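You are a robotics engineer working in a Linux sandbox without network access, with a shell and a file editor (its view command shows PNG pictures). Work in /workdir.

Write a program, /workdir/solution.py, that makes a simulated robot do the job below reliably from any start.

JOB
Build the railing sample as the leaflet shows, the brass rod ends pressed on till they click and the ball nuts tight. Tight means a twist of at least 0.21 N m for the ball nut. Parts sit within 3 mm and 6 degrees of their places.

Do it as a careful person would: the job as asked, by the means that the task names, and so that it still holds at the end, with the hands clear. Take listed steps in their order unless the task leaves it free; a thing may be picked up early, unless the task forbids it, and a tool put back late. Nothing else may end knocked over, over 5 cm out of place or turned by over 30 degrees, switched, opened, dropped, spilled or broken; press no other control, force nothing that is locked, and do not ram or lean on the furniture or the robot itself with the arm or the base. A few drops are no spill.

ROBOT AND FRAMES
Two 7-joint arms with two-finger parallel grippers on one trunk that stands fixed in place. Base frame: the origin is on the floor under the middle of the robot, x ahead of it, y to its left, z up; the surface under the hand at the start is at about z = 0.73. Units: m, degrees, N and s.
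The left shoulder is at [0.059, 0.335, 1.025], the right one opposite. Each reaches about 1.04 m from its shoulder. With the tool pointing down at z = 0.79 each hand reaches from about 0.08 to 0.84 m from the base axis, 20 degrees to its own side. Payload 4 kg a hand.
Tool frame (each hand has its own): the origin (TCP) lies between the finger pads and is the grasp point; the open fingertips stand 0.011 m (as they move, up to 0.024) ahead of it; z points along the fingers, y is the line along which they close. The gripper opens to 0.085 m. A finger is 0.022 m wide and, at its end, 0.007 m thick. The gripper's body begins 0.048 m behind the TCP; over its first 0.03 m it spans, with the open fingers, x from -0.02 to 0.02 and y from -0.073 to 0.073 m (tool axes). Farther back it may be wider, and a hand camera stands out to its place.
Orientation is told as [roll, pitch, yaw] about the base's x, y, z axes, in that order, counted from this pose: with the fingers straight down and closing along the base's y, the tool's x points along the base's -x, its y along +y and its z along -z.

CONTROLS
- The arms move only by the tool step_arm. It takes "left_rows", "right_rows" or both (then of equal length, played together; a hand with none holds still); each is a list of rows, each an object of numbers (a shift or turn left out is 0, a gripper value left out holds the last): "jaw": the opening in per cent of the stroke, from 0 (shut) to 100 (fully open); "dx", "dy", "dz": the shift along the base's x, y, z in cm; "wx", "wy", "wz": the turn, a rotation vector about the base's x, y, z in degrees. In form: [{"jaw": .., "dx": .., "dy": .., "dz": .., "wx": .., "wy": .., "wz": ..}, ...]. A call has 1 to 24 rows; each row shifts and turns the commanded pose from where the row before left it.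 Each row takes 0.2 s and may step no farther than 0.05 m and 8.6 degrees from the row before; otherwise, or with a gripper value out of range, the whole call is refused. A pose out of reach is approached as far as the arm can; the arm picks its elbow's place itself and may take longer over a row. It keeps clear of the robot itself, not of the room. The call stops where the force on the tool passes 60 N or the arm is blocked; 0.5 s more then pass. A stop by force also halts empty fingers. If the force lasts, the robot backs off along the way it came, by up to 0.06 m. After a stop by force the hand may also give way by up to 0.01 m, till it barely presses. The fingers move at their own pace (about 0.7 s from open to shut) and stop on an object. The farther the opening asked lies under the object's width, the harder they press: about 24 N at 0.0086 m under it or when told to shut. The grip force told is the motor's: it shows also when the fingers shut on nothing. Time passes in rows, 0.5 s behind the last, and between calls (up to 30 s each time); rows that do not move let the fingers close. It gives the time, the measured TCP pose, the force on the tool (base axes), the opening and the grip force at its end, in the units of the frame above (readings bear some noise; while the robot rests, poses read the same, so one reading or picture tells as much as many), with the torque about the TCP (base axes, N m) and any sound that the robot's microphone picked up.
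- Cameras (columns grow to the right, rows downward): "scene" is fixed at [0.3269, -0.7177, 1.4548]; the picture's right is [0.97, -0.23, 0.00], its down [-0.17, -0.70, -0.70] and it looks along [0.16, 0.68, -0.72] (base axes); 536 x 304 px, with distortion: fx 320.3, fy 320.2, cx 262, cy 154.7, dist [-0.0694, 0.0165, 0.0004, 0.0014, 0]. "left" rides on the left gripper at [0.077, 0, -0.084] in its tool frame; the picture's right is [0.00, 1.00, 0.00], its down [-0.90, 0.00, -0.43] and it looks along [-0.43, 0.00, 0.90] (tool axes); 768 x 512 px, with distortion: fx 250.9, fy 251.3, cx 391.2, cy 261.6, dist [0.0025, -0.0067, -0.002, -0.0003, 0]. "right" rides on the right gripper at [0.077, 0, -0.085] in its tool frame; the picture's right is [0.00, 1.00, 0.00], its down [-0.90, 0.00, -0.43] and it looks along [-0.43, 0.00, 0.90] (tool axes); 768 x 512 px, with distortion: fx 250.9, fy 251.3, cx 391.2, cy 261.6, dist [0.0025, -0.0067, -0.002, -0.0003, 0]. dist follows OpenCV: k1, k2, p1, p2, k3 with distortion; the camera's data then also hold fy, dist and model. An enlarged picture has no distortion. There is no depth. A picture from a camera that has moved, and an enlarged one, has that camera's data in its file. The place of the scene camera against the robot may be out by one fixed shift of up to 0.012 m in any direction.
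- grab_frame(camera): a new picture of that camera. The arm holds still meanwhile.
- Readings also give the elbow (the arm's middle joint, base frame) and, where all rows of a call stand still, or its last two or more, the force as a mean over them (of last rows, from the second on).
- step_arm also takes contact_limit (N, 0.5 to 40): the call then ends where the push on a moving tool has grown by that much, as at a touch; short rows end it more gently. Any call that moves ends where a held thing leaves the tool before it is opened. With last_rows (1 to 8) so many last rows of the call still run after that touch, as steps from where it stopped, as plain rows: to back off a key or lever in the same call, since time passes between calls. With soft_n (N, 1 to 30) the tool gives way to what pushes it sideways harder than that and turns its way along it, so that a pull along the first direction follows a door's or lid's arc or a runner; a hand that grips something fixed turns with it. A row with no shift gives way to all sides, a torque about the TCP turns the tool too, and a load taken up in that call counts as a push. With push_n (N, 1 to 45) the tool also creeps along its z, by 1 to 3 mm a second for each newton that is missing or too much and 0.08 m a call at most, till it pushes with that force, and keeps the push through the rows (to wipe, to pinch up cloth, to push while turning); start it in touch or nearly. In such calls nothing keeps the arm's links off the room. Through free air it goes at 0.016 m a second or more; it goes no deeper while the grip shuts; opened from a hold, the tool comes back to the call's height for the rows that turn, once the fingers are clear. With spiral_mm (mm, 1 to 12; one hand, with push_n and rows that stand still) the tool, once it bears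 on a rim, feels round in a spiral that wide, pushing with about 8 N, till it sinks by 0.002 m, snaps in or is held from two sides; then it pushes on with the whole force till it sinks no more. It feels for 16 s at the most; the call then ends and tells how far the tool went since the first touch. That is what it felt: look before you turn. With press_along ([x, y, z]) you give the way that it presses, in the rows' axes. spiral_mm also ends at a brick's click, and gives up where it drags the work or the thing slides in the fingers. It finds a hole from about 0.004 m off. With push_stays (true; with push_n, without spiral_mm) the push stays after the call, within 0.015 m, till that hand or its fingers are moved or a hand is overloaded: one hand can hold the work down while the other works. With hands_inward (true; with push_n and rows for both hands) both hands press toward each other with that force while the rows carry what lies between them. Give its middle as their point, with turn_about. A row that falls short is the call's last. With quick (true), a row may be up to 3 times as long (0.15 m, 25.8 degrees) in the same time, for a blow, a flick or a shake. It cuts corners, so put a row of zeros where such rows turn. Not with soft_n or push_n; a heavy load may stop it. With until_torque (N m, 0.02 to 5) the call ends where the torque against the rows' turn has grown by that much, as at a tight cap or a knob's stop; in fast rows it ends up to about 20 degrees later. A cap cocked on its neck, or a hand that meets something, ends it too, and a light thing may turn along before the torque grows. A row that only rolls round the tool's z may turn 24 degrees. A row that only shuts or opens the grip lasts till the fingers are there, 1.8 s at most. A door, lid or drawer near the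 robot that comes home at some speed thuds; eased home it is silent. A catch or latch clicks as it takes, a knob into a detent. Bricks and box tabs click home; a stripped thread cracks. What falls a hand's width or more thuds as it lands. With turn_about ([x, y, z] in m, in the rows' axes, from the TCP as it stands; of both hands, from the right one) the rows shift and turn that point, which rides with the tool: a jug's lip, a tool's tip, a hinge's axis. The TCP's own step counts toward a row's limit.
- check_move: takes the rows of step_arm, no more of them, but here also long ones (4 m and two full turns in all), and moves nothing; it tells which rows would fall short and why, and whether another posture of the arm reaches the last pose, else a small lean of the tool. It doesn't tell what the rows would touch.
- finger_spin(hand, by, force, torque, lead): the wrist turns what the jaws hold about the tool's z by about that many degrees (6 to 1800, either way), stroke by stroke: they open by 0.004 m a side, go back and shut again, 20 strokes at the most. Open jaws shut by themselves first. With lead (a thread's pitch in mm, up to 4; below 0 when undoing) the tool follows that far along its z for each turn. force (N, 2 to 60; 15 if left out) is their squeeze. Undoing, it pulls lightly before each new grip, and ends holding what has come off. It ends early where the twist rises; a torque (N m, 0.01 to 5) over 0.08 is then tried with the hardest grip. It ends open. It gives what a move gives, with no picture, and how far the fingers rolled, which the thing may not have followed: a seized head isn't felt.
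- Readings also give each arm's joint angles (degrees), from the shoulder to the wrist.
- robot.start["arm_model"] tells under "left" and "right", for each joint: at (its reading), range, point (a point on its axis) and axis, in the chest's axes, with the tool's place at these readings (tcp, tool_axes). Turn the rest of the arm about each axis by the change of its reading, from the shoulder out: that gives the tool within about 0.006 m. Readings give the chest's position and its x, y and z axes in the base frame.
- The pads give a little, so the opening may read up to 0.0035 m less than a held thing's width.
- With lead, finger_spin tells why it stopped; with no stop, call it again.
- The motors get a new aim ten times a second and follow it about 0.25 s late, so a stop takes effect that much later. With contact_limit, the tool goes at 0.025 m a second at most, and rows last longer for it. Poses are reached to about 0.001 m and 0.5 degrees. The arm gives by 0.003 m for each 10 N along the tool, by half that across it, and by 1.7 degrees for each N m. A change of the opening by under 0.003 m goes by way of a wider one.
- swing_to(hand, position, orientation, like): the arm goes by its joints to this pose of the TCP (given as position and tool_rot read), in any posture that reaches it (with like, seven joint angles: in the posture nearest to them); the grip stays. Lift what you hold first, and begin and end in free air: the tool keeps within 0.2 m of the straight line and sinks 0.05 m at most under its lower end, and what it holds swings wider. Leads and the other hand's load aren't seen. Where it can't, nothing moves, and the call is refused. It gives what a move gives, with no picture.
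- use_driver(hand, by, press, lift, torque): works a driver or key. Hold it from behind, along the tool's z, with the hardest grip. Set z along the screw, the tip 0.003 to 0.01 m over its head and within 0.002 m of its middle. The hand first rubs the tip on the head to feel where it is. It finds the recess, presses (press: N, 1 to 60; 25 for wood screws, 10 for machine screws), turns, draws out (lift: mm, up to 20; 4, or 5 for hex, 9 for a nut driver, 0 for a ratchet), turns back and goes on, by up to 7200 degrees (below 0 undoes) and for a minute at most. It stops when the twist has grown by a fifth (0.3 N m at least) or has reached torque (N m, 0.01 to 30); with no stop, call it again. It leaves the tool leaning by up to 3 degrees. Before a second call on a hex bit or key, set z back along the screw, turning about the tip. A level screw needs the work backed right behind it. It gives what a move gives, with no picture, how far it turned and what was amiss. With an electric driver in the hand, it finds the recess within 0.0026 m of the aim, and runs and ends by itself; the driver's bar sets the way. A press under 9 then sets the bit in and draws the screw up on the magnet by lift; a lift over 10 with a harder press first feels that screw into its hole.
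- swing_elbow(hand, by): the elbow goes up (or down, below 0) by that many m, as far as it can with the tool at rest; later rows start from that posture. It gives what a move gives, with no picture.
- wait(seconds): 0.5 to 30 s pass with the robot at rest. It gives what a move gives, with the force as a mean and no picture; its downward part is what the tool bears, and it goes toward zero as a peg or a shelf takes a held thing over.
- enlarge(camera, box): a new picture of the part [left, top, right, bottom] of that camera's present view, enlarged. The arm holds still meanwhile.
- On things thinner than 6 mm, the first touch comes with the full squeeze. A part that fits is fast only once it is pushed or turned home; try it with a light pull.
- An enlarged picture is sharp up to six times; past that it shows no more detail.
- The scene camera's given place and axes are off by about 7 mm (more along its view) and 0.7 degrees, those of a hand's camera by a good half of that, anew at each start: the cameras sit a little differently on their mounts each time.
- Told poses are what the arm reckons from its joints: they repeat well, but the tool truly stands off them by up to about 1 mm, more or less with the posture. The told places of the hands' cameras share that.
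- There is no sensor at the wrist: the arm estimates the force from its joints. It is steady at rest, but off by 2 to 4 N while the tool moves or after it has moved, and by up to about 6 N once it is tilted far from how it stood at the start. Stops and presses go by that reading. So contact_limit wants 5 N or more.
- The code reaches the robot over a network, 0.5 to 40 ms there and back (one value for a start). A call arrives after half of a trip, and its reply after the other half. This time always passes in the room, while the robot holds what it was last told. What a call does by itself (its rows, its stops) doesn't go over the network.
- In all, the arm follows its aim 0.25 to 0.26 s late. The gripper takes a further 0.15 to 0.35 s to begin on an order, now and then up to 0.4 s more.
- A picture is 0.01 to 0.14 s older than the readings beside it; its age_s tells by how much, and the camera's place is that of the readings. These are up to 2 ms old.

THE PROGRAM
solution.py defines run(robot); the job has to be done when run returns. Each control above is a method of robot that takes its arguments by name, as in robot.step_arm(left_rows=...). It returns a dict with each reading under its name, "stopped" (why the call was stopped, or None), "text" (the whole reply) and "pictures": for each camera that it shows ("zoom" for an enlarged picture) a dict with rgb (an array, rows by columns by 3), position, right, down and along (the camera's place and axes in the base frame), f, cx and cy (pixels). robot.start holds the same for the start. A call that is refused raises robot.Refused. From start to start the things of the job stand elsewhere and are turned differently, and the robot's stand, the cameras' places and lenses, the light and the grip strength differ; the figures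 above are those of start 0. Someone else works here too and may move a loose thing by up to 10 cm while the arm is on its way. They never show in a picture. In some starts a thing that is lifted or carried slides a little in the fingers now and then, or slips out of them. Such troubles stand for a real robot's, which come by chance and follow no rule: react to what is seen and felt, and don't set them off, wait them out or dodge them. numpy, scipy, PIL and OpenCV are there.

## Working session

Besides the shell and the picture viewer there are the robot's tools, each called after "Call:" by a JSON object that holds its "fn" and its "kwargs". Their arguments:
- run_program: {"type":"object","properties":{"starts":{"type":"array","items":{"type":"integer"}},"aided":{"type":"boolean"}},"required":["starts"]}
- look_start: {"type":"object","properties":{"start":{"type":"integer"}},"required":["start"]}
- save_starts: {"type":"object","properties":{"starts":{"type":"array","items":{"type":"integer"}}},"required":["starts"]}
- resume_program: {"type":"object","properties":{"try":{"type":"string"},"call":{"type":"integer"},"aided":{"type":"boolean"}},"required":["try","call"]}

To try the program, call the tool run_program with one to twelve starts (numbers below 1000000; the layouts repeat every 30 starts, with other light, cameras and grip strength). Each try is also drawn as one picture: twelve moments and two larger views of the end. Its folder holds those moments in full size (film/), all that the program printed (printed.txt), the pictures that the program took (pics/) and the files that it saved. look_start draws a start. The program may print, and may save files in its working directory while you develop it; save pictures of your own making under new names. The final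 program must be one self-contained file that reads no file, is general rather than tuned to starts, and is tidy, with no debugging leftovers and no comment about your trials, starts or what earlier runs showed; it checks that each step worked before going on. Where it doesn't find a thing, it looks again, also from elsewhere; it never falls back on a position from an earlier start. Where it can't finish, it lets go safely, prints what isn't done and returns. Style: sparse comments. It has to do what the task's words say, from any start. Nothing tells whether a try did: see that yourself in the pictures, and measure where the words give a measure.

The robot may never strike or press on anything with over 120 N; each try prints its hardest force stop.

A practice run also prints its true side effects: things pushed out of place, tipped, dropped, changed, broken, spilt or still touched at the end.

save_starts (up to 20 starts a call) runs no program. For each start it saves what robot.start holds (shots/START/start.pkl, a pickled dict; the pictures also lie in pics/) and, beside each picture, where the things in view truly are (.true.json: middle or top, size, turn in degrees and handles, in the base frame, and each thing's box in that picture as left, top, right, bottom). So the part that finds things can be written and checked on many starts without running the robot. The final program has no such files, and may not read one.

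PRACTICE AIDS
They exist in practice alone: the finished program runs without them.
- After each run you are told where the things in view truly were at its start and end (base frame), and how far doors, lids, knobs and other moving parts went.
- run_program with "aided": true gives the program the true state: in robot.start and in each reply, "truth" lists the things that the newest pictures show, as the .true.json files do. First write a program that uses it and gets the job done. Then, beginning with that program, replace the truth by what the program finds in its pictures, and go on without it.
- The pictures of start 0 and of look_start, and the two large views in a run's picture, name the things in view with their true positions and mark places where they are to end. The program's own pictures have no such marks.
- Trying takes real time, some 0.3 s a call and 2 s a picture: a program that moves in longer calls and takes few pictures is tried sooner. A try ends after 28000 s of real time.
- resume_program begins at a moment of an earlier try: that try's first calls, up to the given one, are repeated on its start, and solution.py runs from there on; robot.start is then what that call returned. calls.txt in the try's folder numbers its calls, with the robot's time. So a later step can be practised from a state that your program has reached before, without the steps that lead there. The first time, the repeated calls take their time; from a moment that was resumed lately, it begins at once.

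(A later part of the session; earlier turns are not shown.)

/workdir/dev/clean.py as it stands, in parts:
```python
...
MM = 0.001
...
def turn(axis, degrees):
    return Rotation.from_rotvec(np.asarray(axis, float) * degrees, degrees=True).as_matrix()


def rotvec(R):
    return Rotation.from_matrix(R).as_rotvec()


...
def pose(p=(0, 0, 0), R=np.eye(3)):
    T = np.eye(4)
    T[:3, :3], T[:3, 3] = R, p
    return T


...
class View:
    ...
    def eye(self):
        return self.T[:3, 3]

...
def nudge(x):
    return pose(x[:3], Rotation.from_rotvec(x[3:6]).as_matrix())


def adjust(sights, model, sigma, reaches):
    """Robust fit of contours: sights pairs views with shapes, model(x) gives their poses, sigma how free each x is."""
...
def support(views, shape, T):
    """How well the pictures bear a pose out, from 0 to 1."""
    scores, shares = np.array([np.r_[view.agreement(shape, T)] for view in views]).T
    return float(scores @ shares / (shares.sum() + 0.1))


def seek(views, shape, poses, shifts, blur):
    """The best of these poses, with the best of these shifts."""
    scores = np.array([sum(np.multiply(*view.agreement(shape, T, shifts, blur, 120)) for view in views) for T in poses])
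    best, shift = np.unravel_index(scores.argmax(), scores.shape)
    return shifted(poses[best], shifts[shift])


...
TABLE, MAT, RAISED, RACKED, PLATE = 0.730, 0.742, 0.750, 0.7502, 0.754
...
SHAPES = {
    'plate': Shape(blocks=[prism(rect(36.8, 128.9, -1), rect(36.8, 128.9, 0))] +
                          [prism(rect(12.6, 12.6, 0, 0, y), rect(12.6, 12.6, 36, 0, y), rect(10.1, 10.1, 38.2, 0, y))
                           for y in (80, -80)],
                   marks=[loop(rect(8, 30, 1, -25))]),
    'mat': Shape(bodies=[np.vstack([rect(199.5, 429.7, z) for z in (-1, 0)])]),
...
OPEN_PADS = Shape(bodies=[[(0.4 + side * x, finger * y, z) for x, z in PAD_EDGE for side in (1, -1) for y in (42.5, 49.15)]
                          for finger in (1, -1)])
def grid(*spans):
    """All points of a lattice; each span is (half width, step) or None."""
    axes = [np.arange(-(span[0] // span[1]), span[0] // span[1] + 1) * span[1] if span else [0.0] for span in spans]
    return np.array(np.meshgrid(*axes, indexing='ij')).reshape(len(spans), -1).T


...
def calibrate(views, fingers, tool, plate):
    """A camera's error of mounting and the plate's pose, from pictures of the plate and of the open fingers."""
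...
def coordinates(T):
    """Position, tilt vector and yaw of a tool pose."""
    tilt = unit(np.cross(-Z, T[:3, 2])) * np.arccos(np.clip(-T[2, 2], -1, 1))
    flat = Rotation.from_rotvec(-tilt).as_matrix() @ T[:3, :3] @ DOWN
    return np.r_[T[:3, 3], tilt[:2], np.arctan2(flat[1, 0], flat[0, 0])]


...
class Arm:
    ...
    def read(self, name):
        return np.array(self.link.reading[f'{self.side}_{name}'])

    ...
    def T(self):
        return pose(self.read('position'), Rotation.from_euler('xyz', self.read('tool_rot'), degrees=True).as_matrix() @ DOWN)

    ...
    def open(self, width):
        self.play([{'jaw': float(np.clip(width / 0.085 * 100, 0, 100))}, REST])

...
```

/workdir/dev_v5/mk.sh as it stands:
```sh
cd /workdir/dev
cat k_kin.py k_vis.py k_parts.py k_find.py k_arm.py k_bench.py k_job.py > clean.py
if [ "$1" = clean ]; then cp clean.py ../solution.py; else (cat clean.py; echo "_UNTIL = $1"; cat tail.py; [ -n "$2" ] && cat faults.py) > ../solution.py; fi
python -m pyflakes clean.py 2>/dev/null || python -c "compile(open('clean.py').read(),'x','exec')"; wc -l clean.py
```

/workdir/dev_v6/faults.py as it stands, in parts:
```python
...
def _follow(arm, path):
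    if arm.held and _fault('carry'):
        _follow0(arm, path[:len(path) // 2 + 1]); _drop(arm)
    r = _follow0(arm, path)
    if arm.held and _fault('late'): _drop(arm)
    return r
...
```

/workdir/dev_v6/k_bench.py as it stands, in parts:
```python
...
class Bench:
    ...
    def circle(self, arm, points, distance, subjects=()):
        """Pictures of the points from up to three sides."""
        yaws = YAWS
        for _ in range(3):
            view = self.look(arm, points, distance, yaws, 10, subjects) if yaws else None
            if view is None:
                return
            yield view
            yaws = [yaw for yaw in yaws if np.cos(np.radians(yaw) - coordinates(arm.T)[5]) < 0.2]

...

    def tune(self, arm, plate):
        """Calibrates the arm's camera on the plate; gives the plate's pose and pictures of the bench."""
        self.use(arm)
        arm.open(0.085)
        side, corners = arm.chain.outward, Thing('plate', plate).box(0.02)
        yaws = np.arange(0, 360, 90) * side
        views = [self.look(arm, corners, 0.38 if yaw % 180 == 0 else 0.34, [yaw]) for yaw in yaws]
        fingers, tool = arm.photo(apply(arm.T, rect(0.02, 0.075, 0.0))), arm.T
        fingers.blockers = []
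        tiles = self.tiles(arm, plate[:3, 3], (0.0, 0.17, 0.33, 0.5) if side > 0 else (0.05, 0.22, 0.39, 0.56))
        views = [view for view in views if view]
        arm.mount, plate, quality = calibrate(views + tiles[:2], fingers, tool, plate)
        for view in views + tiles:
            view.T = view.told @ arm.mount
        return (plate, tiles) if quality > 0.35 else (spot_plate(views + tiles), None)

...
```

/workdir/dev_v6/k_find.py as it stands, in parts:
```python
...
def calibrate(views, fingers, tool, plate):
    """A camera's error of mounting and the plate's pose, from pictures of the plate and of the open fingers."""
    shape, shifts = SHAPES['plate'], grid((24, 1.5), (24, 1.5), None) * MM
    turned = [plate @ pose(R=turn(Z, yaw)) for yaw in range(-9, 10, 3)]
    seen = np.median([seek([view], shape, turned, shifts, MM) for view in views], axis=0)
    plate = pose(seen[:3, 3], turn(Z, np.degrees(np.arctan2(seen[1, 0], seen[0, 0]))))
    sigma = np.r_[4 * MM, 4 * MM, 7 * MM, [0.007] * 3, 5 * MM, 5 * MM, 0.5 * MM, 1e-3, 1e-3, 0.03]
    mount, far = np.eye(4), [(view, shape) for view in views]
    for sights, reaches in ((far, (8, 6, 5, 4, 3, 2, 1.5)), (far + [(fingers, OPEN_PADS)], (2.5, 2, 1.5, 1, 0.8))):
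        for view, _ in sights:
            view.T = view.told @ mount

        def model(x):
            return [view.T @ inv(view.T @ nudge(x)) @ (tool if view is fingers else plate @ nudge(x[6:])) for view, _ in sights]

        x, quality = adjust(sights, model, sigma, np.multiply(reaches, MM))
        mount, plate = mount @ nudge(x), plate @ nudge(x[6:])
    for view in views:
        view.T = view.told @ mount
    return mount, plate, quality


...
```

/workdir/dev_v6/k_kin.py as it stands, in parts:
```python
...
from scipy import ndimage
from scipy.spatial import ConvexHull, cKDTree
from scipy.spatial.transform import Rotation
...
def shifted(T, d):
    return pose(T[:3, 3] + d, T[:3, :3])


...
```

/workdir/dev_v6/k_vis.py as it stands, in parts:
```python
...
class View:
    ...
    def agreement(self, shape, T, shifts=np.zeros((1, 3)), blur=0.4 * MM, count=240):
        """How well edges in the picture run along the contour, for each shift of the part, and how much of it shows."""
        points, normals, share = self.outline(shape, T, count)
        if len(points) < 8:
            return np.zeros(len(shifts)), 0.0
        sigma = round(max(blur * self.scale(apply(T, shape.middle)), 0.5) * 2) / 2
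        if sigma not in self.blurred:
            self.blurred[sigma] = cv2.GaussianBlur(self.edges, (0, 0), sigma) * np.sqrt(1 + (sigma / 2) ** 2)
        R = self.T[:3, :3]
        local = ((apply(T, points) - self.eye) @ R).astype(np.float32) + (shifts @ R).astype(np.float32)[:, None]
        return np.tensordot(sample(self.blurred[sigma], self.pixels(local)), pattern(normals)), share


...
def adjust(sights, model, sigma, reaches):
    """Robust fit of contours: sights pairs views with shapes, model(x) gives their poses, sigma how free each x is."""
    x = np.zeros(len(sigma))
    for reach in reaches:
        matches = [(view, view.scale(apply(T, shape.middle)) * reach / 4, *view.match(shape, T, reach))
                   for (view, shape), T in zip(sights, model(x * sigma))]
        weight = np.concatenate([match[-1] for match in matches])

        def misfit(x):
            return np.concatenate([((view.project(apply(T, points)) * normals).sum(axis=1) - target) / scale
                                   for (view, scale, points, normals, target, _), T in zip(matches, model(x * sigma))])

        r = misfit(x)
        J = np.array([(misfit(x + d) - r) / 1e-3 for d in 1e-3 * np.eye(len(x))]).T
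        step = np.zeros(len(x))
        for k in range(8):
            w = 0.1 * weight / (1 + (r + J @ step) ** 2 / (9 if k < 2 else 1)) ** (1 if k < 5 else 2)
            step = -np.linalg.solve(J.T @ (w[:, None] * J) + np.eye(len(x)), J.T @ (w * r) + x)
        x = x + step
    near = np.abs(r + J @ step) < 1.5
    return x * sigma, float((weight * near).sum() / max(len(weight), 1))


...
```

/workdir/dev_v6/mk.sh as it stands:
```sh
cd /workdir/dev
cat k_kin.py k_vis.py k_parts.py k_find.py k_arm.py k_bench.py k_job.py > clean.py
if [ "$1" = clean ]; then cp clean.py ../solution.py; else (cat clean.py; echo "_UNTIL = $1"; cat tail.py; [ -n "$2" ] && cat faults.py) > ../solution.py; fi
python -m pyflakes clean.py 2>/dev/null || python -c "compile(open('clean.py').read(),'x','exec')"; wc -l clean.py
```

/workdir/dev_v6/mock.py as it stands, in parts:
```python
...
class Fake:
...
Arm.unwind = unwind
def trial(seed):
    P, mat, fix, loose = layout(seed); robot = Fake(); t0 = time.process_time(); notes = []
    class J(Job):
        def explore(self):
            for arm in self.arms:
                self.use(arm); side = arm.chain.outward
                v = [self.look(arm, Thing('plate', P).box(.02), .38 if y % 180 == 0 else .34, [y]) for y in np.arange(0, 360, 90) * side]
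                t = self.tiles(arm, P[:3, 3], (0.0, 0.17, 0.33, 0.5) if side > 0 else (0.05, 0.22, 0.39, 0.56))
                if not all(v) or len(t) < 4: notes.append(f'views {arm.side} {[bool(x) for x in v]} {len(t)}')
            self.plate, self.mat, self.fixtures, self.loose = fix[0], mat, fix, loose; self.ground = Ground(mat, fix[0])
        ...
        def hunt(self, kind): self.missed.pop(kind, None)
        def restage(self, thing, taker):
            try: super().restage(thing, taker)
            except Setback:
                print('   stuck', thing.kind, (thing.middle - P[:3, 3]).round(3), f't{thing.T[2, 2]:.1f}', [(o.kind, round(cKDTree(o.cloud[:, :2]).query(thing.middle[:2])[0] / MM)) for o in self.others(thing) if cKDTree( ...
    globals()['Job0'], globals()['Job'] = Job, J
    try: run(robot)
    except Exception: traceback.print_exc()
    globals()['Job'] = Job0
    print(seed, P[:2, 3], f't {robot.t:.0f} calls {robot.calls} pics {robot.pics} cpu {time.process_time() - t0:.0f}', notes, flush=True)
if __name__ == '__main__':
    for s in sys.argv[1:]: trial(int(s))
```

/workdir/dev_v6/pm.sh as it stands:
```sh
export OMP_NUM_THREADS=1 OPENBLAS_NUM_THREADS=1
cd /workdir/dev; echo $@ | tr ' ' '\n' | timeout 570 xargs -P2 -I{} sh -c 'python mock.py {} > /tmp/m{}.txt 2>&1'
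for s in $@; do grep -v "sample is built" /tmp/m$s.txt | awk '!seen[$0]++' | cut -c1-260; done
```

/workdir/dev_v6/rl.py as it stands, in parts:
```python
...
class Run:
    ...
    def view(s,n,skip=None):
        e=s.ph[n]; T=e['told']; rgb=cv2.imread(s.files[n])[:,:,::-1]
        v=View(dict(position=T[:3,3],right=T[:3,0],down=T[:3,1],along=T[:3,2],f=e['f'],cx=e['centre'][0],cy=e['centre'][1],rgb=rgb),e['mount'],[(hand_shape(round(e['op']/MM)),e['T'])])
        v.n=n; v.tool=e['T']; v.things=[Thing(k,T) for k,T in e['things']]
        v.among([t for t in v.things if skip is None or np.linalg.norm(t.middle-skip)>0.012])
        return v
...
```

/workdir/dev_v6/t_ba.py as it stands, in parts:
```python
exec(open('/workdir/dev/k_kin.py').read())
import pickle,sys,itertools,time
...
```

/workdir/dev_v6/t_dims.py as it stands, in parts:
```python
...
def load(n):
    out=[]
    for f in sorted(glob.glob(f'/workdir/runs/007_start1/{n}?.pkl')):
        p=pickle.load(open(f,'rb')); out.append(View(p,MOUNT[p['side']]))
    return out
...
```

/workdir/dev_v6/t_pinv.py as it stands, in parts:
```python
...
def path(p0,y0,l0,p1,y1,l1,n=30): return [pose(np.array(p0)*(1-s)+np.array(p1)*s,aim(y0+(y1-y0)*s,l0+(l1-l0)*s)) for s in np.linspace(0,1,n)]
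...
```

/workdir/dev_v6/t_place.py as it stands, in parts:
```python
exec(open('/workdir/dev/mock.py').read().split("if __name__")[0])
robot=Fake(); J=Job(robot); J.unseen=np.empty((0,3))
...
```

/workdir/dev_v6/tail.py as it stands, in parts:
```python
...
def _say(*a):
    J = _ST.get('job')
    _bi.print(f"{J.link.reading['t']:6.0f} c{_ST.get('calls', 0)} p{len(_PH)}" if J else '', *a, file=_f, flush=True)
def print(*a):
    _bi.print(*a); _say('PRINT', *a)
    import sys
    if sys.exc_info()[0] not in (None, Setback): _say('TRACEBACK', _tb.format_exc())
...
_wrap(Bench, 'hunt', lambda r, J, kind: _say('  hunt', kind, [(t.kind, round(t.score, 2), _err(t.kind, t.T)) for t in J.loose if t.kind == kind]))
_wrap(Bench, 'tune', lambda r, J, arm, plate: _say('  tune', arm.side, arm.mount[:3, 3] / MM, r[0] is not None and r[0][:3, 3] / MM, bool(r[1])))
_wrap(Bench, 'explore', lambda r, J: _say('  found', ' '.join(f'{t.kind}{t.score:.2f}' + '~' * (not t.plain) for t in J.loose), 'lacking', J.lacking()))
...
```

```bash
cd /workdir; grep -h '  tune' runs/0{25,26,27,29,34}_start*/log.txt | cut -c1-90 | paste - - | awk '{$1=$1};1' | cut -c1-170; cat > dev/t_c3.py <<'E'
exec(open('/workdir/dev/rl.py').read())
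np.set_printoptions(precision=2, suppress=True, linewidth=200)
def calviews(R, side):
    ns=[n for n in range(min(len(R.ph),20)) if R.ph[n]['side']==side and R.ph[n]['call']<50 and not R.ph[n]['things']]
    vs=[R.view(n) for n in ns]
    for v in vs: v.T=v.told.copy()
    k=next(i for i in range(1,len(vs)) if np.allclose(vs[i].tool,vs[i-1].tool,atol=1e-3))
    vs[k].blockers=[]
    return vs[:k], vs[k], vs[k+1:]
if __name__=='__main__':
  for name in sys.argv[1:]:
    R=Run(name); P=R.mat@pose([.015,0,PLATE-MAT])
    views,fing,tiles=calviews(R,'left'); ml,pl,q=calibrate(views+tiles[:2],fing,fing.tool,P); print(name,'left',len(views),ml[:3,3]/MM,np.degrees(rotvec(ml[:3,:3])),pl[:3,3]/MM,q)
    views,fing,tiles=calviews(R,'right')
    shape, shifts = SHAPES['plate'], grid((24, 1.5), (24, 1.5), None) * MM
    turned = [pl @ pose(R=turn(Z, yaw)) for yaw in range(-9, 10, 3)]
    for v in views+tiles[:2]: print('  ',v.n,np.degrees(coordinates(v.tool)[3:]).round(),(seek([v],shape,turned,shifts,MM)-pl)[:2,3]/MM)
    m,p,q=calibrate(views+tiles[:2],fing,fing.tool,pl); print(name,'right',m[:3,3]/MM,np.degrees(rotvec(m[:3,:3])),p[:3,3]/MM,q,[round(support([v],shape,p),2) for v in views+tiles[:2]])
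E
python dev/t_c3.py 034_start49 034_start90 034_start79
```

```text
30 c20 p9 tune left [-0.6 -0.7 1. ] [528.9 60.1 754. ] True 64 c40 p18 tune right [ 1.6 -0.7 -5.1] [528.3 60. 754. ] True
31 c20 p9 tune left [ 0.3 -1. -2.5] [577.5 11.9 754.2] True 71 c42 p18 tune right [-1.3 1.1 2.7] [576.6 10.6 754.9] True
28 c20 p9 tune left [ 3.1 -4.6 1.7] [427.5 9.8 753.7] True 76 c42 p18 tune right [-1.8 4.7 -1.7] [428.5 8.6 754.2] True
30 c20 p9 tune left [-0.8 -0.9 14.7] [527.9 109.6 754.2] True 62 c40 p18 tune right [-1.8 -2. 6.4] [527.5 109.7 754.5] True
30 c20 p9 tune left [-0.4 2. -0.4] [577.6 60.1 753.6] True 62 c40 p18 tune right [-0.4 0.9 3.8] [577.7 59.7 754. ] True
32 c20 p9 tune left [-0.2 0.9 5.1] [529. 59.5 755.1] True 65 c40 p18 tune right [-0.3 2.8 0.1] [528.6 60. 754.6] True
29 c20 p9 tune left [-1.8 0.2 5. ] [427.3 60.5 754.1] True 69 c42 p18 tune right [-1.3 2.8 1.9] [428.1 60.2 753.5] True
31 c20 p9 tune left [-3.1 -4.4 -1.6] [428.6 9.2 754. ] True 63 c40 p18 tune right [ 3.5 -3.5 7.5] [428.4 9.5 753.8] True
29 c20 p9 tune left [-2.7 -0.3 2. ] [577.6 10. 753.6] True 70 c42 p18 tune right [-0.2 -3.1 -0.3] [575.6 10.1 753.5] True
31 c20 p9 tune left [-1.7 6. 2.2] [477.9 60.5 753.7] True 63 c40 p18 tune right [-0. -3.6 2.7] [477.8 59.5 754.2] True
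29 c20 p9 tune left [ 1.1 -1. 1. ] [428. 59.7 754.3] True 67 c42 p18 tune right [-0.4 -1. 1.4] [428.1 60.3 754. ] True
29 c20 p9 tune left [-0.4 2.6 2.2] [528.5 -90.5 752.7] True 68 c42 p18 tune right [ 0.9 0.3 -6.2] [528.5 -90.5 753.8] True
32 c20 p9 tune left [-0.9 2.6 -0.6] [577.7 60.2 753.8] True 64 c40 p18 tune right [-0.6 0.6 3.8] [577.6 59.9 754. ] True
31 c20 p9 tune left [ 0.9 -0.1 -3.1] [427.9 10.7 754.3] True 64 c40 p18 tune right [ 0.9 -3.4 -0.8] [427.4 11.2 754.2] True
29 c20 p9 tune left [3.9 2.2 3.9] [577.7 10.3 754. ] True 70 c42 p18 tune right [-4.2 -1.8 -1.8] [577.3 11. 754.7] True
30 c20 p9 tune left [ 5.1 1.5 -4.1] [477.6 60.9 754.1] True 63 c40 p18 tune right [-4.3 -3.7 0.4] [475.8 60.6 754.3] True
31 c20 p9 tune left [ 3.3 -0.8 -4.1] [576.7 60.5 754.4] True 63 c40 p18 tune right [-3.6 -2. -4.2] [575.4 61. 754. ] True
29 c20 p9 tune left [-0.1 -0. -1.4] [427.5 60.1 754.1] True 61 c40 p18 tune right [-2.4 1. -0.8] [426.8 59.5 754.8] True
29 c20 p9 tune left [ 1.3 -1.7 4.9] [527.2 -89.4 753.6] True 70 c42 p18 tune right [0.4 3.1 5.5] [527.3 -90.4 754.3] True
31 c20 p9 tune left [ 2.4 -1.7 2.2] [477.7 10.1 754.5] True 63 c40 p18 tune right [0.6 4.2 5.8] [477. 8.6 754.4] True
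29 c20 p9 tune left [-1.1 -1.8 3.1] [578.4 59.5 754.1] True 61 c40 p18 tune right [ 3.5 -1.3 -1.5] [578.5 59.6 754.3] True
29 c20 p9 tune left [-0.4 -1. 3.2] [527.7 9.7 754.3] True 68 c42 p18 tune right [-5.1 0.5 -0.5] [527.7 10. 753.6] True
30 c20 p9 tune left [-1.9 -3.4 1.6] [627.5 60.1 754.2] True 62 c40 p18 tune right [ 1.1 0.6 -0.5] [626.1 60.9 754.7] True
29 c20 p9 tune left [-0.2 -1. -0.3] [577.8 9.7 754.1] True 63 c40 p18 tune right [-0.5 -3.1 9.8] [577.9 9.3 754.9] True
29 c20 p9 tune left [ 2.7 -0.2 -2.8] [578.9 -40.1 754.5] True 61 c40 p18 tune right [ 0.9 0.7 -0.5] [577.1 -38.4 754.6] True
30 c20 p9 tune left [ 0.6 -2.4 -1. ] [477. 59.8 753.3] True 62 c40 p18 tune right [-0.2 3.5 7.5] [477.4 61.2 754.2] True
29 c20 p9 tune left [-0.6 2.7 -2.1] [477.2 60.3 754.4] True 62 c40 p18 tune right [ 0.6 0.7 -6.9] [478.2 59.3 754. ] True
28 c20 p9 tune left [ 2.4 -2. -1.2] [477.6 9.9 754.4] True 60 c40 p18 tune right [ 2.7 -0.5 -3.5] [478. 9.4 753.6] True
29 c20 p9 tune left [-0.5 -2.7 3.2] [627.1 10.5 753.9] True 81 c44 p18 tune right [-1.7 -0. -0.7] [627.6 10.4 754.1] True
32 c20 p9 tune left [-1.2 3.7 -4.3] [477.2 10.4 753.7] True 63 c40 p18 tune right [ 0.7 3.2 -3.6] [477.6 8.8 753.5] True
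29 c20 p9 tune left [-2.1 2.3 0.4] [578.2 60. 754.4] True 61 c40 p18 tune right [ 1.6 1.4 -1.8] [578.1 59.6 753.9] True
30 c20 p9 tune left [-0.3 0.6 -5.6] [628.5 61.1 753.8] True 63 c40 p18 tune right [-2.1 1.1 2.5] [628.9 59.9 753.9] True
30 c20 p9 tune left [ 2.1 -1.1 1.4] [578.8 9.6 753.9] True 76 c42 p18 tune right [ 0.5 -2.3 -8.7] [579. 9.3 754.3] True
30 c20 p9 tune left [4.2 1.8 1.7] [578.2 -40.6 754.7] True 62 c40 p18 tune right [-1.7 0.7 -1.2] [578.9 -41.8 754.5] True
32 c20 p9 tune left [ 1.3 -4.9 5. ] [477.4 60.3 753.8] True 65 c40 p18 tune right [ 0.5 -0. 0.9] [477.4 59.8 754.1] True
29 c20 p9 tune left [ 1. -2.3 3.3] [627.5 10. 754.4] True 69 c42 p18 tune right [-2.2 -3.5 1.7] [623.1 15.1 754.5] True
30 c20 p9 tune left [ 1. -5.5 -0.2] [627.9 60.8 753.8] True 62 c40 p18 tune right [ 4.7 3.5 -1.1] [628.6 59.7 753.8] True
28 c20 p9 tune left [-2. 1. 5.1] [627.7 10.3 754.2] True 69 c42 p18 tune right [2.3 0.4 0.1] [627.5 9.4 754.3] True
31 c20 p9 tune left [ 1.7 -1.6 2.5] [428.2 9.8 754.4] True 63 c40 p18 tune right [-3.5 -1.9 3.9] [421.8 17.5 754. ] True
30 c20 p9 tune left [-0.4 0.3 -0.9] [427.7 59.8 754. ] True 70 c42 p18 tune right [-2.1 -3.8 3.5] [426.4 60.8 754.5] True
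28 c20 p9 tune left [ 0.3 3.2 -3.7] [527.9 -89.3 753.9] True 68 c42 p18 tune right [ 1.6 0.9 -2.9] [528. -90.1 754.4] True
034_start49 left 4 [ 1.03 -2.26  3.27] [ 0.24 -0.32  0.34] [627.47  10.06 754.66] 0.6062459349632263
   9 [  6. -10.  -0.] [-4.5 -6. ]
   10 [  6. -10. -90.] [-6.   4.5]
   11 [   6.  -10. -180.] [6.  7.5]
   12 [  6. -10.  90.] [ 7.5 -4.5]
   14 [  5. -11. -90.] [-6.  6.]
   15 [  0.   0. -90.] [-6.  6.]
034_start49 right [-2.28 -3.81  1.77] [-0.35  0.53 -0.03] [622.68  15.4  754.55] 0.35263559222221375 [0.39, 0.74, 0.23, 0.0, 0.76, 0.77]
034_start90 left 4 [ 1.71 -1.56  2.52] [0.69 0.06 0.22] [428.2    9.8  754.43] 0.6291541457176208
   9 [-0. -0. -1.] [-6. -3.]
   10 [ -0.  -0. -90.] [-4.5  9. ]
   11 [   0.   -0. -180.] [7.5 6. ]
   12 [ 0. -0. 90.] [ 4.5 -6. ]
   14 [  0.  -0. -90.] [-4.5  9. ]
   15 [ -0.   0. -90.] [-4.5  9. ]
034_start90 right [-3.47 -1.93  3.87] [-0.14  0.12  0.16] [421.78  17.52 754.02] 0.473897248506546 [0.36, 0.83, 0.21, -0.0, 0.83, 0.79]
034_start79 left 4 [-1.97  1.03  5.05] [-0.15 -0.3   0.84] [627.7   10.4  754.36] 0.6530136466026306
   9 [  6. -10.   0.] [-1.5 -6. ]
   10 [  6. -10. -90.] [-4.5  0. ]
   11 [  6. -10. 180.] [1.5 4.5]
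   12 [  6. -10.  90.] [ 4.5 -1.5]
   14 [  6. -11. -90.] [-6.  0.]
   15 [ -0.  -0. -90.] [-4.5  0. ]
034_start79 right [2.32 0.38 0.05] [-0.11  0.41 -0.03] [627.49   9.38 754.44] 0.5259955525398254 [0.65, 0.7, 0.85, 0.64, 0.68, 0.75]
```

```bash
cd /workdir; python - <<'E'
p='dev/k_find.py'; s=open(p).read()
old=s[s.index("    seen = np.median([seek([view], shape, turned"):s.index("    for sights, reaches in ((far")]
new='''    seen = np.array([seek([view], shape, turned, shifts, MM) for view in views])
    # The plate seems to lie off its place by an offset that turns with the camera.
    offsets = np.vstack([np.c_[np.eye(2), -view.told[:2, :2]] for view in views])
    start = least_squares(lambda x: np.r_[offsets @ x - (seen - plate)[:, :2, 3].ravel() / MM, 0.1 * x[2:]], np.zeros(4), loss='soft_l1').x * MM
    plate = pose(plate[:3, 3] + np.r_[start[:2], 0], turn(Z, np.degrees(np.median(np.arctan2(seen[:, 1, 0], seen[:, 0, 0])))))
    sigma = np.r_[4 * MM, 4 * MM, 7 * MM, [0.007] * 3, 5 * MM, 5 * MM, 0.5 * MM, 1e-3, 1e-3, 0.03]
    mount, far = nudge(np.r_[0.6 * start[2:], 0, 1.1 * start[[3, 2]] * [-1, 1], 0]), [(view, shape) for view in views]
'''
s=s.replace(old,new)
s=s.replace("        x, quality = adjust(sights, model, sigma, np.multiply(reaches, MM))\n        mount, plate","        x, _ = adjust(sights, model, sigma, np.multiply(reaches, MM))\n        mount, plate")
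s=s.replace("    return mount, plate, quality\n","    return mount, plate, [support([view], shape, plate) for view in views] + [support([fingers], OPEN_PADS, tool)]\n")
open(p,'w').write(s)
p='dev/k_kin.py'; s=open(p).read()
s=s.replace("from scipy.spatial import ConvexHull","from scipy.optimize import least_squares\nfrom scipy.spatial import ConvexHull")
open(p,'w').write(s)
E
cat > dev/t_c4.py <<'E'
exec(open('/workdir/dev/t_c3.py').read().split("if __name__")[0])
from scipy.optimize import least_squares
for name in sys.argv[1:]:
    R=Run(name); P=R.mat@pose([.015,0,PLATE-MAT]); P0=np.round((P[:2,3]-[.028,.01])/.05)*.05+[.028,.01]; P=shifted(P,[.006,-.005,0])
    for side in ('left','right'):
        views,fing,tiles=calviews(R,side); m,P,q=calibrate(views+tiles[:2],fing,fing.tool,P)
        old=[e['mount'] for e in R.ph if e['side']==side][-1]
        print(name[-7:],side[0],'err',(P[:3,3]-np.r_[P0,.754])/MM,'m',m[:3,3]/MM,'dm',(m-old)[:3,3]/MM,np.round(q,2),flush=True)
E
export OMP_NUM_THREADS=1 OPENBLAS_NUM_THREADS=1; ls -d runs/034_start*/log.pkl runs/029_start*/log.pkl runs/02[67]_start*/log.pkl | cut -d/ -f2 | timeout 200 xargs -P2 -n4 python dev/t_c4.py 2>&1 | cut -c1-170
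```

```text
start39 l err [ 0.46 -0.47 -1.29] m [-0.4   2.57  2.18] dm [-0.   -0.    0.01] [0.79 0.85 0.92 0.86 0.8  0.82 0.38]
start30 l err [ 0.58 -0.79 -0.04] m [-3.13 -4.36 -1.6 ] dm [ 0.   -0.    0.02] [0.8  0.83 0.87 0.82 0.8  0.82 0.35]
start30 r err [ 0.44 -0.54 -0.22] m [ 3.46 -3.53  7.47] dm [ 0. -0.  0.] [0.82 0.85 0.91 0.83 0.86 0.79 0.42]
start39 r err [ 0.48 -0.46 -0.24] m [ 0.95  0.29 -6.14] dm [-0.   -0.    0.01] [0.84 0.84 0.9  0.83 0.83 0.81 0.32]
start32 l err [-0.4  -0.04 -0.45] m [-2.73 -0.3   2.03] dm [-0.   -0.01  0.02] [0.84 0.87 0.92 0.85 0.75 0.82 0.2 ]
_start6 l err [-0.32  0.19 -0.24] m [-0.87  2.61 -0.62] dm [ 0. -0.  0.] [0.8  0.85 0.91 0.85 0.81 0.83 0.3 ]
start32 r err [-2.44  0.06 -0.53] m [-0.18 -3.11 -0.27] dm [ 0.   -0.01  0.03] [0.81 0.85 0.9  0.85 0.85 0.8  0.37]
_start6 r err [-0.39 -0.08 -0.04] m [-0.62  0.62  3.85] dm [ 0.  0. -0.] [0.71 0.79 0.92 0.72 0.78 0.78 0.51]
start33 l err [-0.12  0.49 -0.2 ] m [-1.74  6.05  2.19] dm [-0.    0.01 -0.03] [0.84 0.85 0.92 0.87 0.86 0.82 0.68]
start60 l err [-0.11  0.69  0.31] m [ 0.87 -0.06 -3.09] dm [-0.    0.   -0.02] [0.83 0.86 0.92 0.85 0.83 0.82 0.32]
start60 r err [-0.58  1.16  0.26] m [ 0.94 -3.36 -0.84] dm [-0. -0. -0.] [0.76 0.82 0.89 0.83 0.83 0.8  0.37]
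start33 r err [-0.22 -0.49  0.24] m [-0.02 -3.6   2.67] dm [-0.  0. -0.] [0.83 0.84 0.91 0.87 0.85 0.79 0.65]
start38 l err [-0.   -0.3   0.32] m [ 1.09 -0.95  0.95] dm [-0.  0. -0.] [0.84 0.85 0.89 0.84 0.82 0.83 0.33]
start62 l err [-0.34  0.25  0.2 ] m [3.87 2.25 3.88] dm [-0.02  0.01 -0.04] [0.82 0.78 0.89 0.83 0.71 0.83 0.41]
start38 r err [0.08 0.3  0.05] m [-0.42 -1.04  1.44] dm [-0.   -0.    0.01] [0.77 0.84 0.88 0.79 0.84 0.78 0.53]
start62 r err [-0.75  1.01  0.75] m [-4.23 -1.81 -1.8 ] dm [-0.01  0.01 -0.02] [0.82 0.84 0.89 0.83 0.84 0.78 0.52]
start63 l err [-0.45  0.93  0.23] m [ 5.15  1.46 -4.11] dm [ 0.    0.   -0.03] [0.83 0.82 0.92 0.85 0.77 0.83 0.49]
start10 l err [-0.25  0.08  0.58] m [ 2.38 -1.67  2.13] dm [ 0.    0.01 -0.04] [0.82 0.82 0.89 0.84 0.8  0.82 0.57]
start63 r err [-2.21  0.57  0.32] m [-4.31 -3.73  0.39] dm [-0.    0.01 -0.02] [0.78 0.86 0.89 0.8  0.84 0.76 0.51]
start10 r err [-1.04 -1.38  0.39] m [0.57 4.18 5.76] dm [ 0.    0.   -0.01] [0.79 0.83 0.89 0.84 0.83 0.79 0.4 ]
start66 l err [-1.32  0.48  0.38] m [ 3.26 -0.77 -4.14] dm [-0.  0. -0.] [0.84 0.85 0.9  0.85 0.82 0.83 0.44]
start11 l err [ 0.44 -0.5   0.24] m [-1.1  -1.76  3.08] dm [-0.01  0.   -0.01] [0.79 0.81 0.87 0.85 0.8  0.84 0.35]
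start66 r err [-2.63  1.01  0.04] m [-3.58 -1.99 -4.24] dm [-0. -0. -0.] [0.74 0.8  0.92 0.74 0.79 0.8  0.18]
start11 r err [ 0.51 -0.39  0.31] m [ 3.53 -1.26 -1.55] dm [-0.    0.   -0.01] [0.7  0.78 0.9  0.67 0.77 0.79 0.43]
start68 l err [-0.54  0.08  0.48] m [-0.1   0.1  -1.62] dm [-0.03  0.11 -0.26] [0.77 0.81 0.88 0.82 0.77 0.82 0.49]
start12 l err [-0.29 -0.31  0.22] m [-0.44 -1.    3.24] dm [-0.   -0.    0.02] [0.83 0.84 0.89 0.84 0.82 0.83 0.39]
start68 r err [-1.22 -0.52  0.94] m [-2.45  1.03 -0.91] dm [-0.01  0.02 -0.07] [0.8  0.85 0.89 0.84 0.86 0.78 0.34]
start12 r err [-0.27  0.02 -0.46] m [-5.15  0.45 -0.49] dm [ 0.   -0.    0.01] [0.78 0.85 0.91 0.85 0.85 0.78 0.26]
start69 l err [-0.78  0.65 -0.29] m [ 1.26 -1.72  4.88] dm [ 0.    0.   -0.02] [0.77 0.83 0.89 0.83 0.72 0.83 0.58]
start13 l err [-0.56  0.12  0.42] m [-1.91 -3.44  1.52] dm [ 0.02  0.01 -0.05] [0.81 0.76 0.92 0.75 0.78 0.84 0.27]
start69 r err [-0.74 -0.38  0.36] m [0.42 3.07 5.48] dm [ 0.    0.   -0.01] [0.79 0.84 0.9  0.83 0.83 0.76 0.33]
start13 r err [-1.92  0.85  0.82] m [ 1.11  0.57 -0.49] dm [-0.01  0.   -0.02] [0.71 0.76 0.92 0.69 0.75 0.77 0.56]
start14 l err [-0.2  -0.23  0.52] m [-0.18 -0.97 -0.39] dm [ 0.05  0.01 -0.05] [0.82 0.82 0.92 0.83 0.71 0.83 0.6 ]
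start18 l err [-0.41 -0.15  0.1 ] m [ 2.39 -2.02 -1.14] dm [-0.04 -0.03  0.07] [0.75 0.77 0.85 0.83 0.75 0.81 0.27]
start14 r err [-0.09 -0.75  1.02] m [-0.49 -3.14  9.83] dm [-0.01  0.   -0.01] [0.75 0.83 0.88 0.8  0.83 0.76 0.47]
start18 r err [ 0.04 -0.6  -0.58] m [ 2.73 -0.49 -3.53] dm [0.   0.   0.02] [0.81 0.84 0.9  0.84 0.85 0.81 0.42]
start15 l err [ 0.85 -0.06  0.75] m [ 2.81 -0.24 -2.82] dm [ 0.08  0.01 -0.04] [0.7  0.75 0.92 0.76 0.73 0.82 0.38]
start19 l err [-0.86  0.47 -0.03] m [-0.5 -2.7  3.2] dm [ 0.  0. -0.] [0.81 0.79 0.92 0.77 0.74 0.83 0.63]
start15 r err [-0.9   1.56  0.66] m [ 0.89  0.74 -0.53] dm [-0.01  0.   -0.02] [0.77 0.82 0.87 0.8  0.83 0.76 0.62]
start19 r err [-0.42  0.4   0.13] m [-1.65 -0.03 -0.68] dm [0. 0. 0.] [0.66 0.7  0.9  0.61 0.71 0.77 0.4 ]
start16 l err [-0.99 -0.22 -0.64] m [ 0.65 -2.44 -1.  ] dm [ 0.    0.   -0.01] [0.79 0.84 0.86 0.84 0.79 0.83 0.49]
start40 l err [-0.73  0.39 -0.56] m [-1.25  3.71 -4.3 ] dm [-0.01 -0.02  0.04] [0.79 0.84 0.88 0.84 0.82 0.82 0.5 ]
start16 r err [-0.63  1.17  0.23] m [-0.18  3.53  7.44] dm [-0.    0.   -0.01] [0.81 0.84 0.92 0.86 0.83 0.79 0.36]
start40 r err [-0.36 -1.22 -0.6 ] m [ 0.74  3.22 -3.59] dm [-0.   -0.01  0.02] [0.84 0.85 0.92 0.85 0.84 0.74 0.17]
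start17 l err [-0.85  0.32  0.38] m [-0.55  2.74 -2.12] dm [ 0. -0. -0.] [0.77 0.8  0.87 0.82 0.75 0.81 0.44]
start41 l err [ 0.22 -0.04  0.43] m [-2.09  2.26  0.39] dm [-0. -0.  0.] [0.84 0.84 0.91 0.86 0.8  0.81 0.49]
start17 r err [ 0.17 -0.7   0.01] m [ 0.59  0.67 -6.93] dm [-0. -0.  0.] [0.78 0.83 0.89 0.83 0.83 0.8  0.5 ]
start41 r err [ 0.08 -0.41 -0.05] m [ 1.59  1.4  -1.82] dm [-0. -0. -0.] [0.63 0.75 0.91 0.67 0.74 0.76 0.51]
start43 l err [ 0.53  1.13 -0.21] m [-0.25  0.58 -5.61] dm [-0.   -0.    0.01] [0.71 0.84 0.89 0.84 0.72 0.81 0.44]
start79 l err [-0.3   0.41  0.38] m [-1.97  1.03  5.05] dm [ 0.02 -0.01 -0.01] [0.78 0.76 0.9  0.75 0.7  0.83 0.5 ]
start43 r err [ 0.87 -0.14 -0.14] m [-2.08  1.13  2.5 ] dm [0. 0. 0.] [0.72 0.73 0.93 0.71 0.76 0.78 0.19]
start79 r err [-0.51 -0.62  0.46] m [2.31 0.38 0.05] dm [-0.02 -0.01 -0.01] [0.65 0.7  0.85 0.64 0.68 0.75 0.51]
start90 l err [ 0.2  -0.2   0.42] m [ 1.71 -1.56  2.52] dm [ 0.  0. -0.] [0.85 0.84 0.91 0.82 0.8  0.83 0.06]
start44 l err [ 0.76 -0.42  0.02] m [ 2.07 -1.04  1.36] dm [ 0.    0.02 -0.04] [0.83 0.85 0.92 0.85 0.77 0.83 0.24]
start90 r err [0.48 0.83 0.12] m [3.57 3.58 6.42] dm [7.03 5.49 2.56] [0.83 0.84 0.9  0.85 0.83 0.77 0.24]
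start44 r err [ 1.   -0.67  0.35] m [ 0.46 -2.35 -8.67] dm [-0.    0.   -0.01] [0.73 0.81 0.89 0.81 0.82 0.79 0.3 ]
start99 l err [-0.12  0.67 -0.02] m [ 0.28  3.24 -3.74] dm [ 0.01  0.   -0.02] [0.8  0.85 0.93 0.84 0.79 0.82 0.57]
start45 l err [ 0.15 -0.55  0.94] m [4.17 1.75 1.71] dm [ 0.01 -0.01 -0.02] [0.81 0.78 0.91 0.78 0.74 0.84 0.55]
start99 r err [-0.02 -0.13  0.42] m [ 1.62  0.89 -2.87] dm [-0.  0. -0.] [0.81 0.84 0.89 0.83 0.85 0.77 0.49]
start45 r err [ 0.89 -1.76  0.58] m [-1.67  0.75 -1.25] dm [-0.01 -0.   -0.01] [0.8  0.83 0.91 0.79 0.82 0.78 0.62]
start49 l err [-0.53  0.06  0.65] m [ 1.03 -2.26  3.28] dm [ 0.02 -0.   -0.03] [0.76 0.74 0.9  0.7  0.68 0.82 0.75]
start49 r err [0.52 0.35 0.68] m [ 5.06 -0.09  2.09] dm [7.23 3.45 0.39] [0.74 0.8  0.94 0.71 0.77 0.76 0.39]
```

```bash
cd /workdir; sed -n '741,747p' runs/034_start41/calls.txt | cut -c1-900; python - <<'E'
import pickle,numpy as np
d=pickle.load(open('/workdir/runs/034_start41/log.pkl','rb'))
for n in (152,153,154,155): print(n,d['photos'][n]['T'][:3,3].round(3),[(k,T[:3,3].round(3)) for k,T in d['photos'][n]['things'] if k=='nut'])
E
grep -h -B1 'slipped out' runs/0{25,26,27,29,34}_start*/log.txt | grep -c thud; grep -h 'slipped out' runs/0{29,34}_start*/log.txt | awk '{print $5}' | sort | uniq -c
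```

```text
741 1687.5 s step_arm
742 1689.1 s step_arm
743 1690.5 s step_arm
744 1695.5 s step_arm
745 1697.3 s wait
746 1699.0 s step_arm
747 1704.3 s step_arm
152 [ 0.382 -0.136  0.888] [('nut', array([ 0.378, -0.144,  0.742])), ('nut', array([0.578, 0.139, 0.947]))]
153 [ 0.377 -0.144  0.833] [('nut', array([ 0.378, -0.144,  0.742])), ('nut', array([0.578, 0.139, 0.947]))]
154 [ 0.419 -0.144  0.947] [('nut', array([0.578, 0.139, 0.947]))]
155 [ 0.41  -0.11   0.948] [('nut', array([0.578, 0.139, 0.947]))]
17
      1 cover
      6 end
      4 neck
      4 nut
      2 rail
      2 washer
```

```bash
cd /workdir; python - <<'E'
p='dev/k_find.py'; s=open(p).read()
s=s.replace("    return mount, plate, [support([view], shape, plate) for view in views] + [support([fingers], OPEN_PADS, tool)]\n","    return mount, plate, np.percentile([support([view], shape, plate) for view in views], 20)\n")
s=s.replace('''"""A camera's error of mounting and the plate's pose, from pictures of the plate and of the open fingers."""''','''"""A camera's error of mounting, the plate's pose and how well they fit, from pictures of the plate and of the open fingers."""''')
open(p,'w').write(s)
p='dev/k_vis.py'; s=open(p).read()
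s=s.replace("""    near = np.abs(r + J @ step) < 1.5
    return x * sigma, float((weight * near).sum() / max(len(weight), 1))
""","    return x * sigma\n").replace("    x, _ = adjust(","    x = adjust(")
open(p,'w').write(s)
p='dev/k_find.py'; s=open(p).read(); s=s.replace("x, _ = adjust(","x = adjust("); open(p,'w').write(s)
p='dev/k_bench.py'; s=open(p).read()
s=s.replace("def tune(self, arm, plate):","def tune(self, arm, plate, skew):")
s=s.replace("0.38 if yaw % 180 == 0 else 0.34, [yaw]) for yaw in yaws]","0.38 if yaw % 180 == 0 else 0.34, [yaw + skew]) for yaw in yaws]")
s=s.replace("if quality > 0.35 else","if quality > 0.4 else")
s=s.replace("""            for _ in range(3):
                seen, tiles = self.tune(arm, plate)""","""            for skew in (0, 20, -20):
                seen, tiles = self.tune(arm, plate, skew)""")
open(p,'w').write(s)
p='dev/tail.py'; s=open(p).read(); s=s.replace("lambda r, J, arm, plate: _say('  tune'","lambda r, J, arm, plate, skew: _say('  tune'"); open(p,'w').write(s)
E
grep -n 'adjust(' dev/k_*.py | cut -c1-120; for s in 46 73 98; do echo == $s; ls -la --time-style=full-iso runs/034_start$s | cut -c30-; grep PRINT runs/034_start$s/log.txt | cut -c1-120; tail -n 5 runs/034_start$s/log.txt | cut -c1-170; done; ls -la --time-style=full-iso runs/034_start*/log.txt | cut -c30-; free -m
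```

```text
dev/k_find.py:210:        x = adjust(sights, model, sigma, np.multiply(reaches, MM))
dev/k_vis.py:252:def adjust(sights, model, sigma, reaches):
dev/k_vis.py:278:    x = adjust([(view, shape) for view in views], lambda x: [pivot @ nudge(x) @ rest] * len(views), sig
== 46

096 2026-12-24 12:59:03.710841447 +0000 .
096 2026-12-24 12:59:01.874841529 +0000 ..
096 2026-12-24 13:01:12.175262990 +0000 .link
138 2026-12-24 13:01:12.742835652 +0000 log.txt
096 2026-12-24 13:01:12.174835677 +0000 pics
  0 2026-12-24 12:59:02.434841504 +0000 printed.txt
443 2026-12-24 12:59:01.895238166 +0000 solution.py
    32 c20 p9   tune left [ 1.3 -4.9  5. ] [477.4  60.3 753.8] True
    65 c40 p18   tune right [ 0.5 -0.   0.9] [477.4  59.8 754.1] True
== 73

096 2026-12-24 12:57:28.570845719 +0000 .
096 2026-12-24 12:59:01.874841529 +0000 ..
096 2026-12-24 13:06:28.950821451 +0000 .link
114 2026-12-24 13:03:24.838829720 +0000 log.txt
096 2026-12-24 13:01:27.302067584 +0000 pics
  0 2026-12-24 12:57:28.062845742 +0000 printed.txt
443 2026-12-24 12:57:27.553901326 +0000 solution.py
    99 c44 p20   weigh post [19] 0.66 moved [-0.1 -0.   0. ] err [ 1.  -0.4 -0. ] tilt 0/0
    99 c44 p20   plan right post  [ 610.  -359.4  843. ] (1, 45, 1, 46, True)
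   102 c47 p21   weigh post [19, 20] 0.71 moved [0.2 0.  0. ] err [ 1.2 -0.4  0. ] tilt 0/0
   109 c51 p21   advance True gap 0.3 off [ 0.6 -0.1  0.3] F [1.4 0.8 5. ] 
   118 c52 p21   shut right 30.0 22.6
== 98

096 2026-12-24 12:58:53.274841915 +0000 .
096 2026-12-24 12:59:01.874841529 +0000 ..
096 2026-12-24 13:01:13.322835626 +0000 .link
138 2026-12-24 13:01:13.962835597 +0000 log.txt
096 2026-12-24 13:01:13.320409512 +0000 pics
  0 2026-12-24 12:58:52.053341343 +0000 printed.txt
443 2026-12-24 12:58:51.516144580 +0000 solution.py
    30 c20 p9   tune left [-0.4  0.3 -0.9] [427.7  59.8 754. ] True
    70 c42 p18   tune right [-2.1 -3.8  3.5] [426.4  60.8 754.5] True
5 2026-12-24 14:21:54.102618232 +0000 runs/034_start40/log.txt
3 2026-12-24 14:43:16.906560623 +0000 runs/034_start41/log.txt
7 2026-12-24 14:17:20.126630536 +0000 runs/034_start43/log.txt
8 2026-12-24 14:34:03.434585478 +0000 runs/034_start44/log.txt
7 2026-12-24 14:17:19.690630555 +0000 runs/034_start45/log.txt
8 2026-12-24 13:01:12.742835652 +0000 runs/034_start46/log.txt
7 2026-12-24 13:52:38.650697067 +0000 runs/034_start49/log.txt
4 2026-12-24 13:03:24.838829720 +0000 runs/034_start73/log.txt
7 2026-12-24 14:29:30.858597719 +0000 runs/034_start79/log.txt
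5 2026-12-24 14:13:54.330639778 +0000 runs/034_start90/log.txt
8 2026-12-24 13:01:13.962835597 +0000 runs/034_start98/log.txt
2 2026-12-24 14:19:53.874623631 +0000 runs/034_start99/log.txt
               total        used        free      shared  buff/cache   available
Mem:            3984         371        3189          13         661        3612
Swap:              0           0           0
```

```bash
cd /workdir; python - <<'E'
p='dev/k_vis.py'; s=open(p).read()
old="""            self.blurred[sigma] = cv2.GaussianBlur(self.edges, (0, 0), sigma) * np.sqrt(1 + (sigma / 2) ** 2)
"""
new="""            newest = dict(list(self.blurred.items())[-1:])
            self.blurred = newest | {sigma: cv2.GaussianBlur(self.edges, (0, 0), sigma) * float(np.hypot(1, sigma / 2))}
"""
assert old in s; s=s.replace(old,new); open(p,'w').write(s)
E
export OMP_NUM_THREADS=1 OPENBLAS_NUM_THREADS=1; cat >> dev/t_mem.py <<'E'
v=all_[0]; print({k:(x.dtype,x.nbytes>>10) for k,x in v.__dict__.items() if hasattr(x,'nbytes') and x.nbytes>1e4},{k:x.dtype for k,x in v.blurred.items()}, type(v.grain))
E
python dev/t_mem.py 034_start90 | cut -c1-400
```

```text
import 96 MB 1 s
cal 0.82 232 MB 2 s
cal 0.83 275 MB 3 s
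furnish 275 MB 4 s
search 352 MB 28 s
[('neck', np.float64(0.81)), ('block', np.float64(0.77)), ('block', np.float64(0.76)), ('neck', np.float64(0.73)), ('end', np.float64(0.69)), ('rail', np.float64(0.66)), ('end', 0.66), ('cover', np.float64(0.65)), ('full rack', np.float64(0.64)), ('cover', np.float64(0.62)), ('end', np.float64(0.62)), ('nut', np.float64(0.58)), ('washer', np.float64(0.57)), ('nut', np.float64(0.57)), ('washer', np
{'rgb': (dtype('uint8'), 1152), 'open': (dtype('float32'), 1536), 'tone': (dtype('float32'), 4608), 'edges': (dtype('float32'), 3072)} {4.5: dtype('float32'), 4.0: dtype('float32')} <class 'float'>
```

```bash
cd /workdir; python - <<'E'
p='dev/mock.py'; s=open(p).read()
s=s.replace("def trial(seed):","""_follow = Arm.follow
RISK = []
def follow(self, path):
    if self.held and self.held.kind in ('nut', 'neck', 'end', 'washer'):
        p = path[:, :3, 3]; d = p[:, 0] - EDGE[0]
        RISK.append((self.held.kind, round(d[0], 2), len(p), round(float((np.maximum(p[:, 2] - .74, 0) * np.exp(-np.maximum(d, 0) / .08)).sum()), 2), round(float(d[p[:, 2] > .85].min(initial=1)), 2)))
    return _follow(self, path)
Arm.follow = follow
EDGE = [0]
def trial(seed):""")
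s=s.replace("robot = Fake(); t0","robot = Fake(); EDGE[0] = P[0, 3] - .215; RISK.clear(); t0")
s=s.replace("    globals()['Job'] = Job0\n","    globals()['Job'] = Job0\n    if os.environ.get('RISK'): print('risk', round(sum(r[3] for r in RISK), 2), sum(r[2] for r in RISK), *[f'{r[0]}:{r[1]}/{r[2]}/{r[3]}/{r[4]}' for r in RISK if r[3] > .2])\n")
open(p,'w').write(s)
E
sh dev/mk.sh None; RISK=1 sh dev/pm.sh 3 4
```

```text
1975 clean.py
risk 1.8 148 end:0.13/34/0.32/0.2 washer:0.17/15/0.32/0.17 washer:0.17/13/0.21/0.18 nut:0.04/11/0.49/0.04
3 [ 0.578 -0.09 ] t 1001 calls 486 pics 126 cpu 66 ['restage cover [ 0.16  0.04 -0.01] t1.0>1.0']
risk 1.8 113 end:0.04/15/0.28/1.0 end:0.08/14/0.21/0.17 neck:0.04/10/0.31/0.09 neck:0.14/10/0.26/0.14 washer:0.17/15/0.32/0.17 washer:0.17/13/0.21/0.18
4 [0.528 0.11 ] t 1080 calls 505 pics 134 cpu 51 ['cover cost 12', 'restage cover [ 0.25 -0.41 -0.02] t-1.0>0.3', 'rod [-43, -37]', 'end [-43, -37]', 'end [-43, -37]', 'end [-43, -37]']
```

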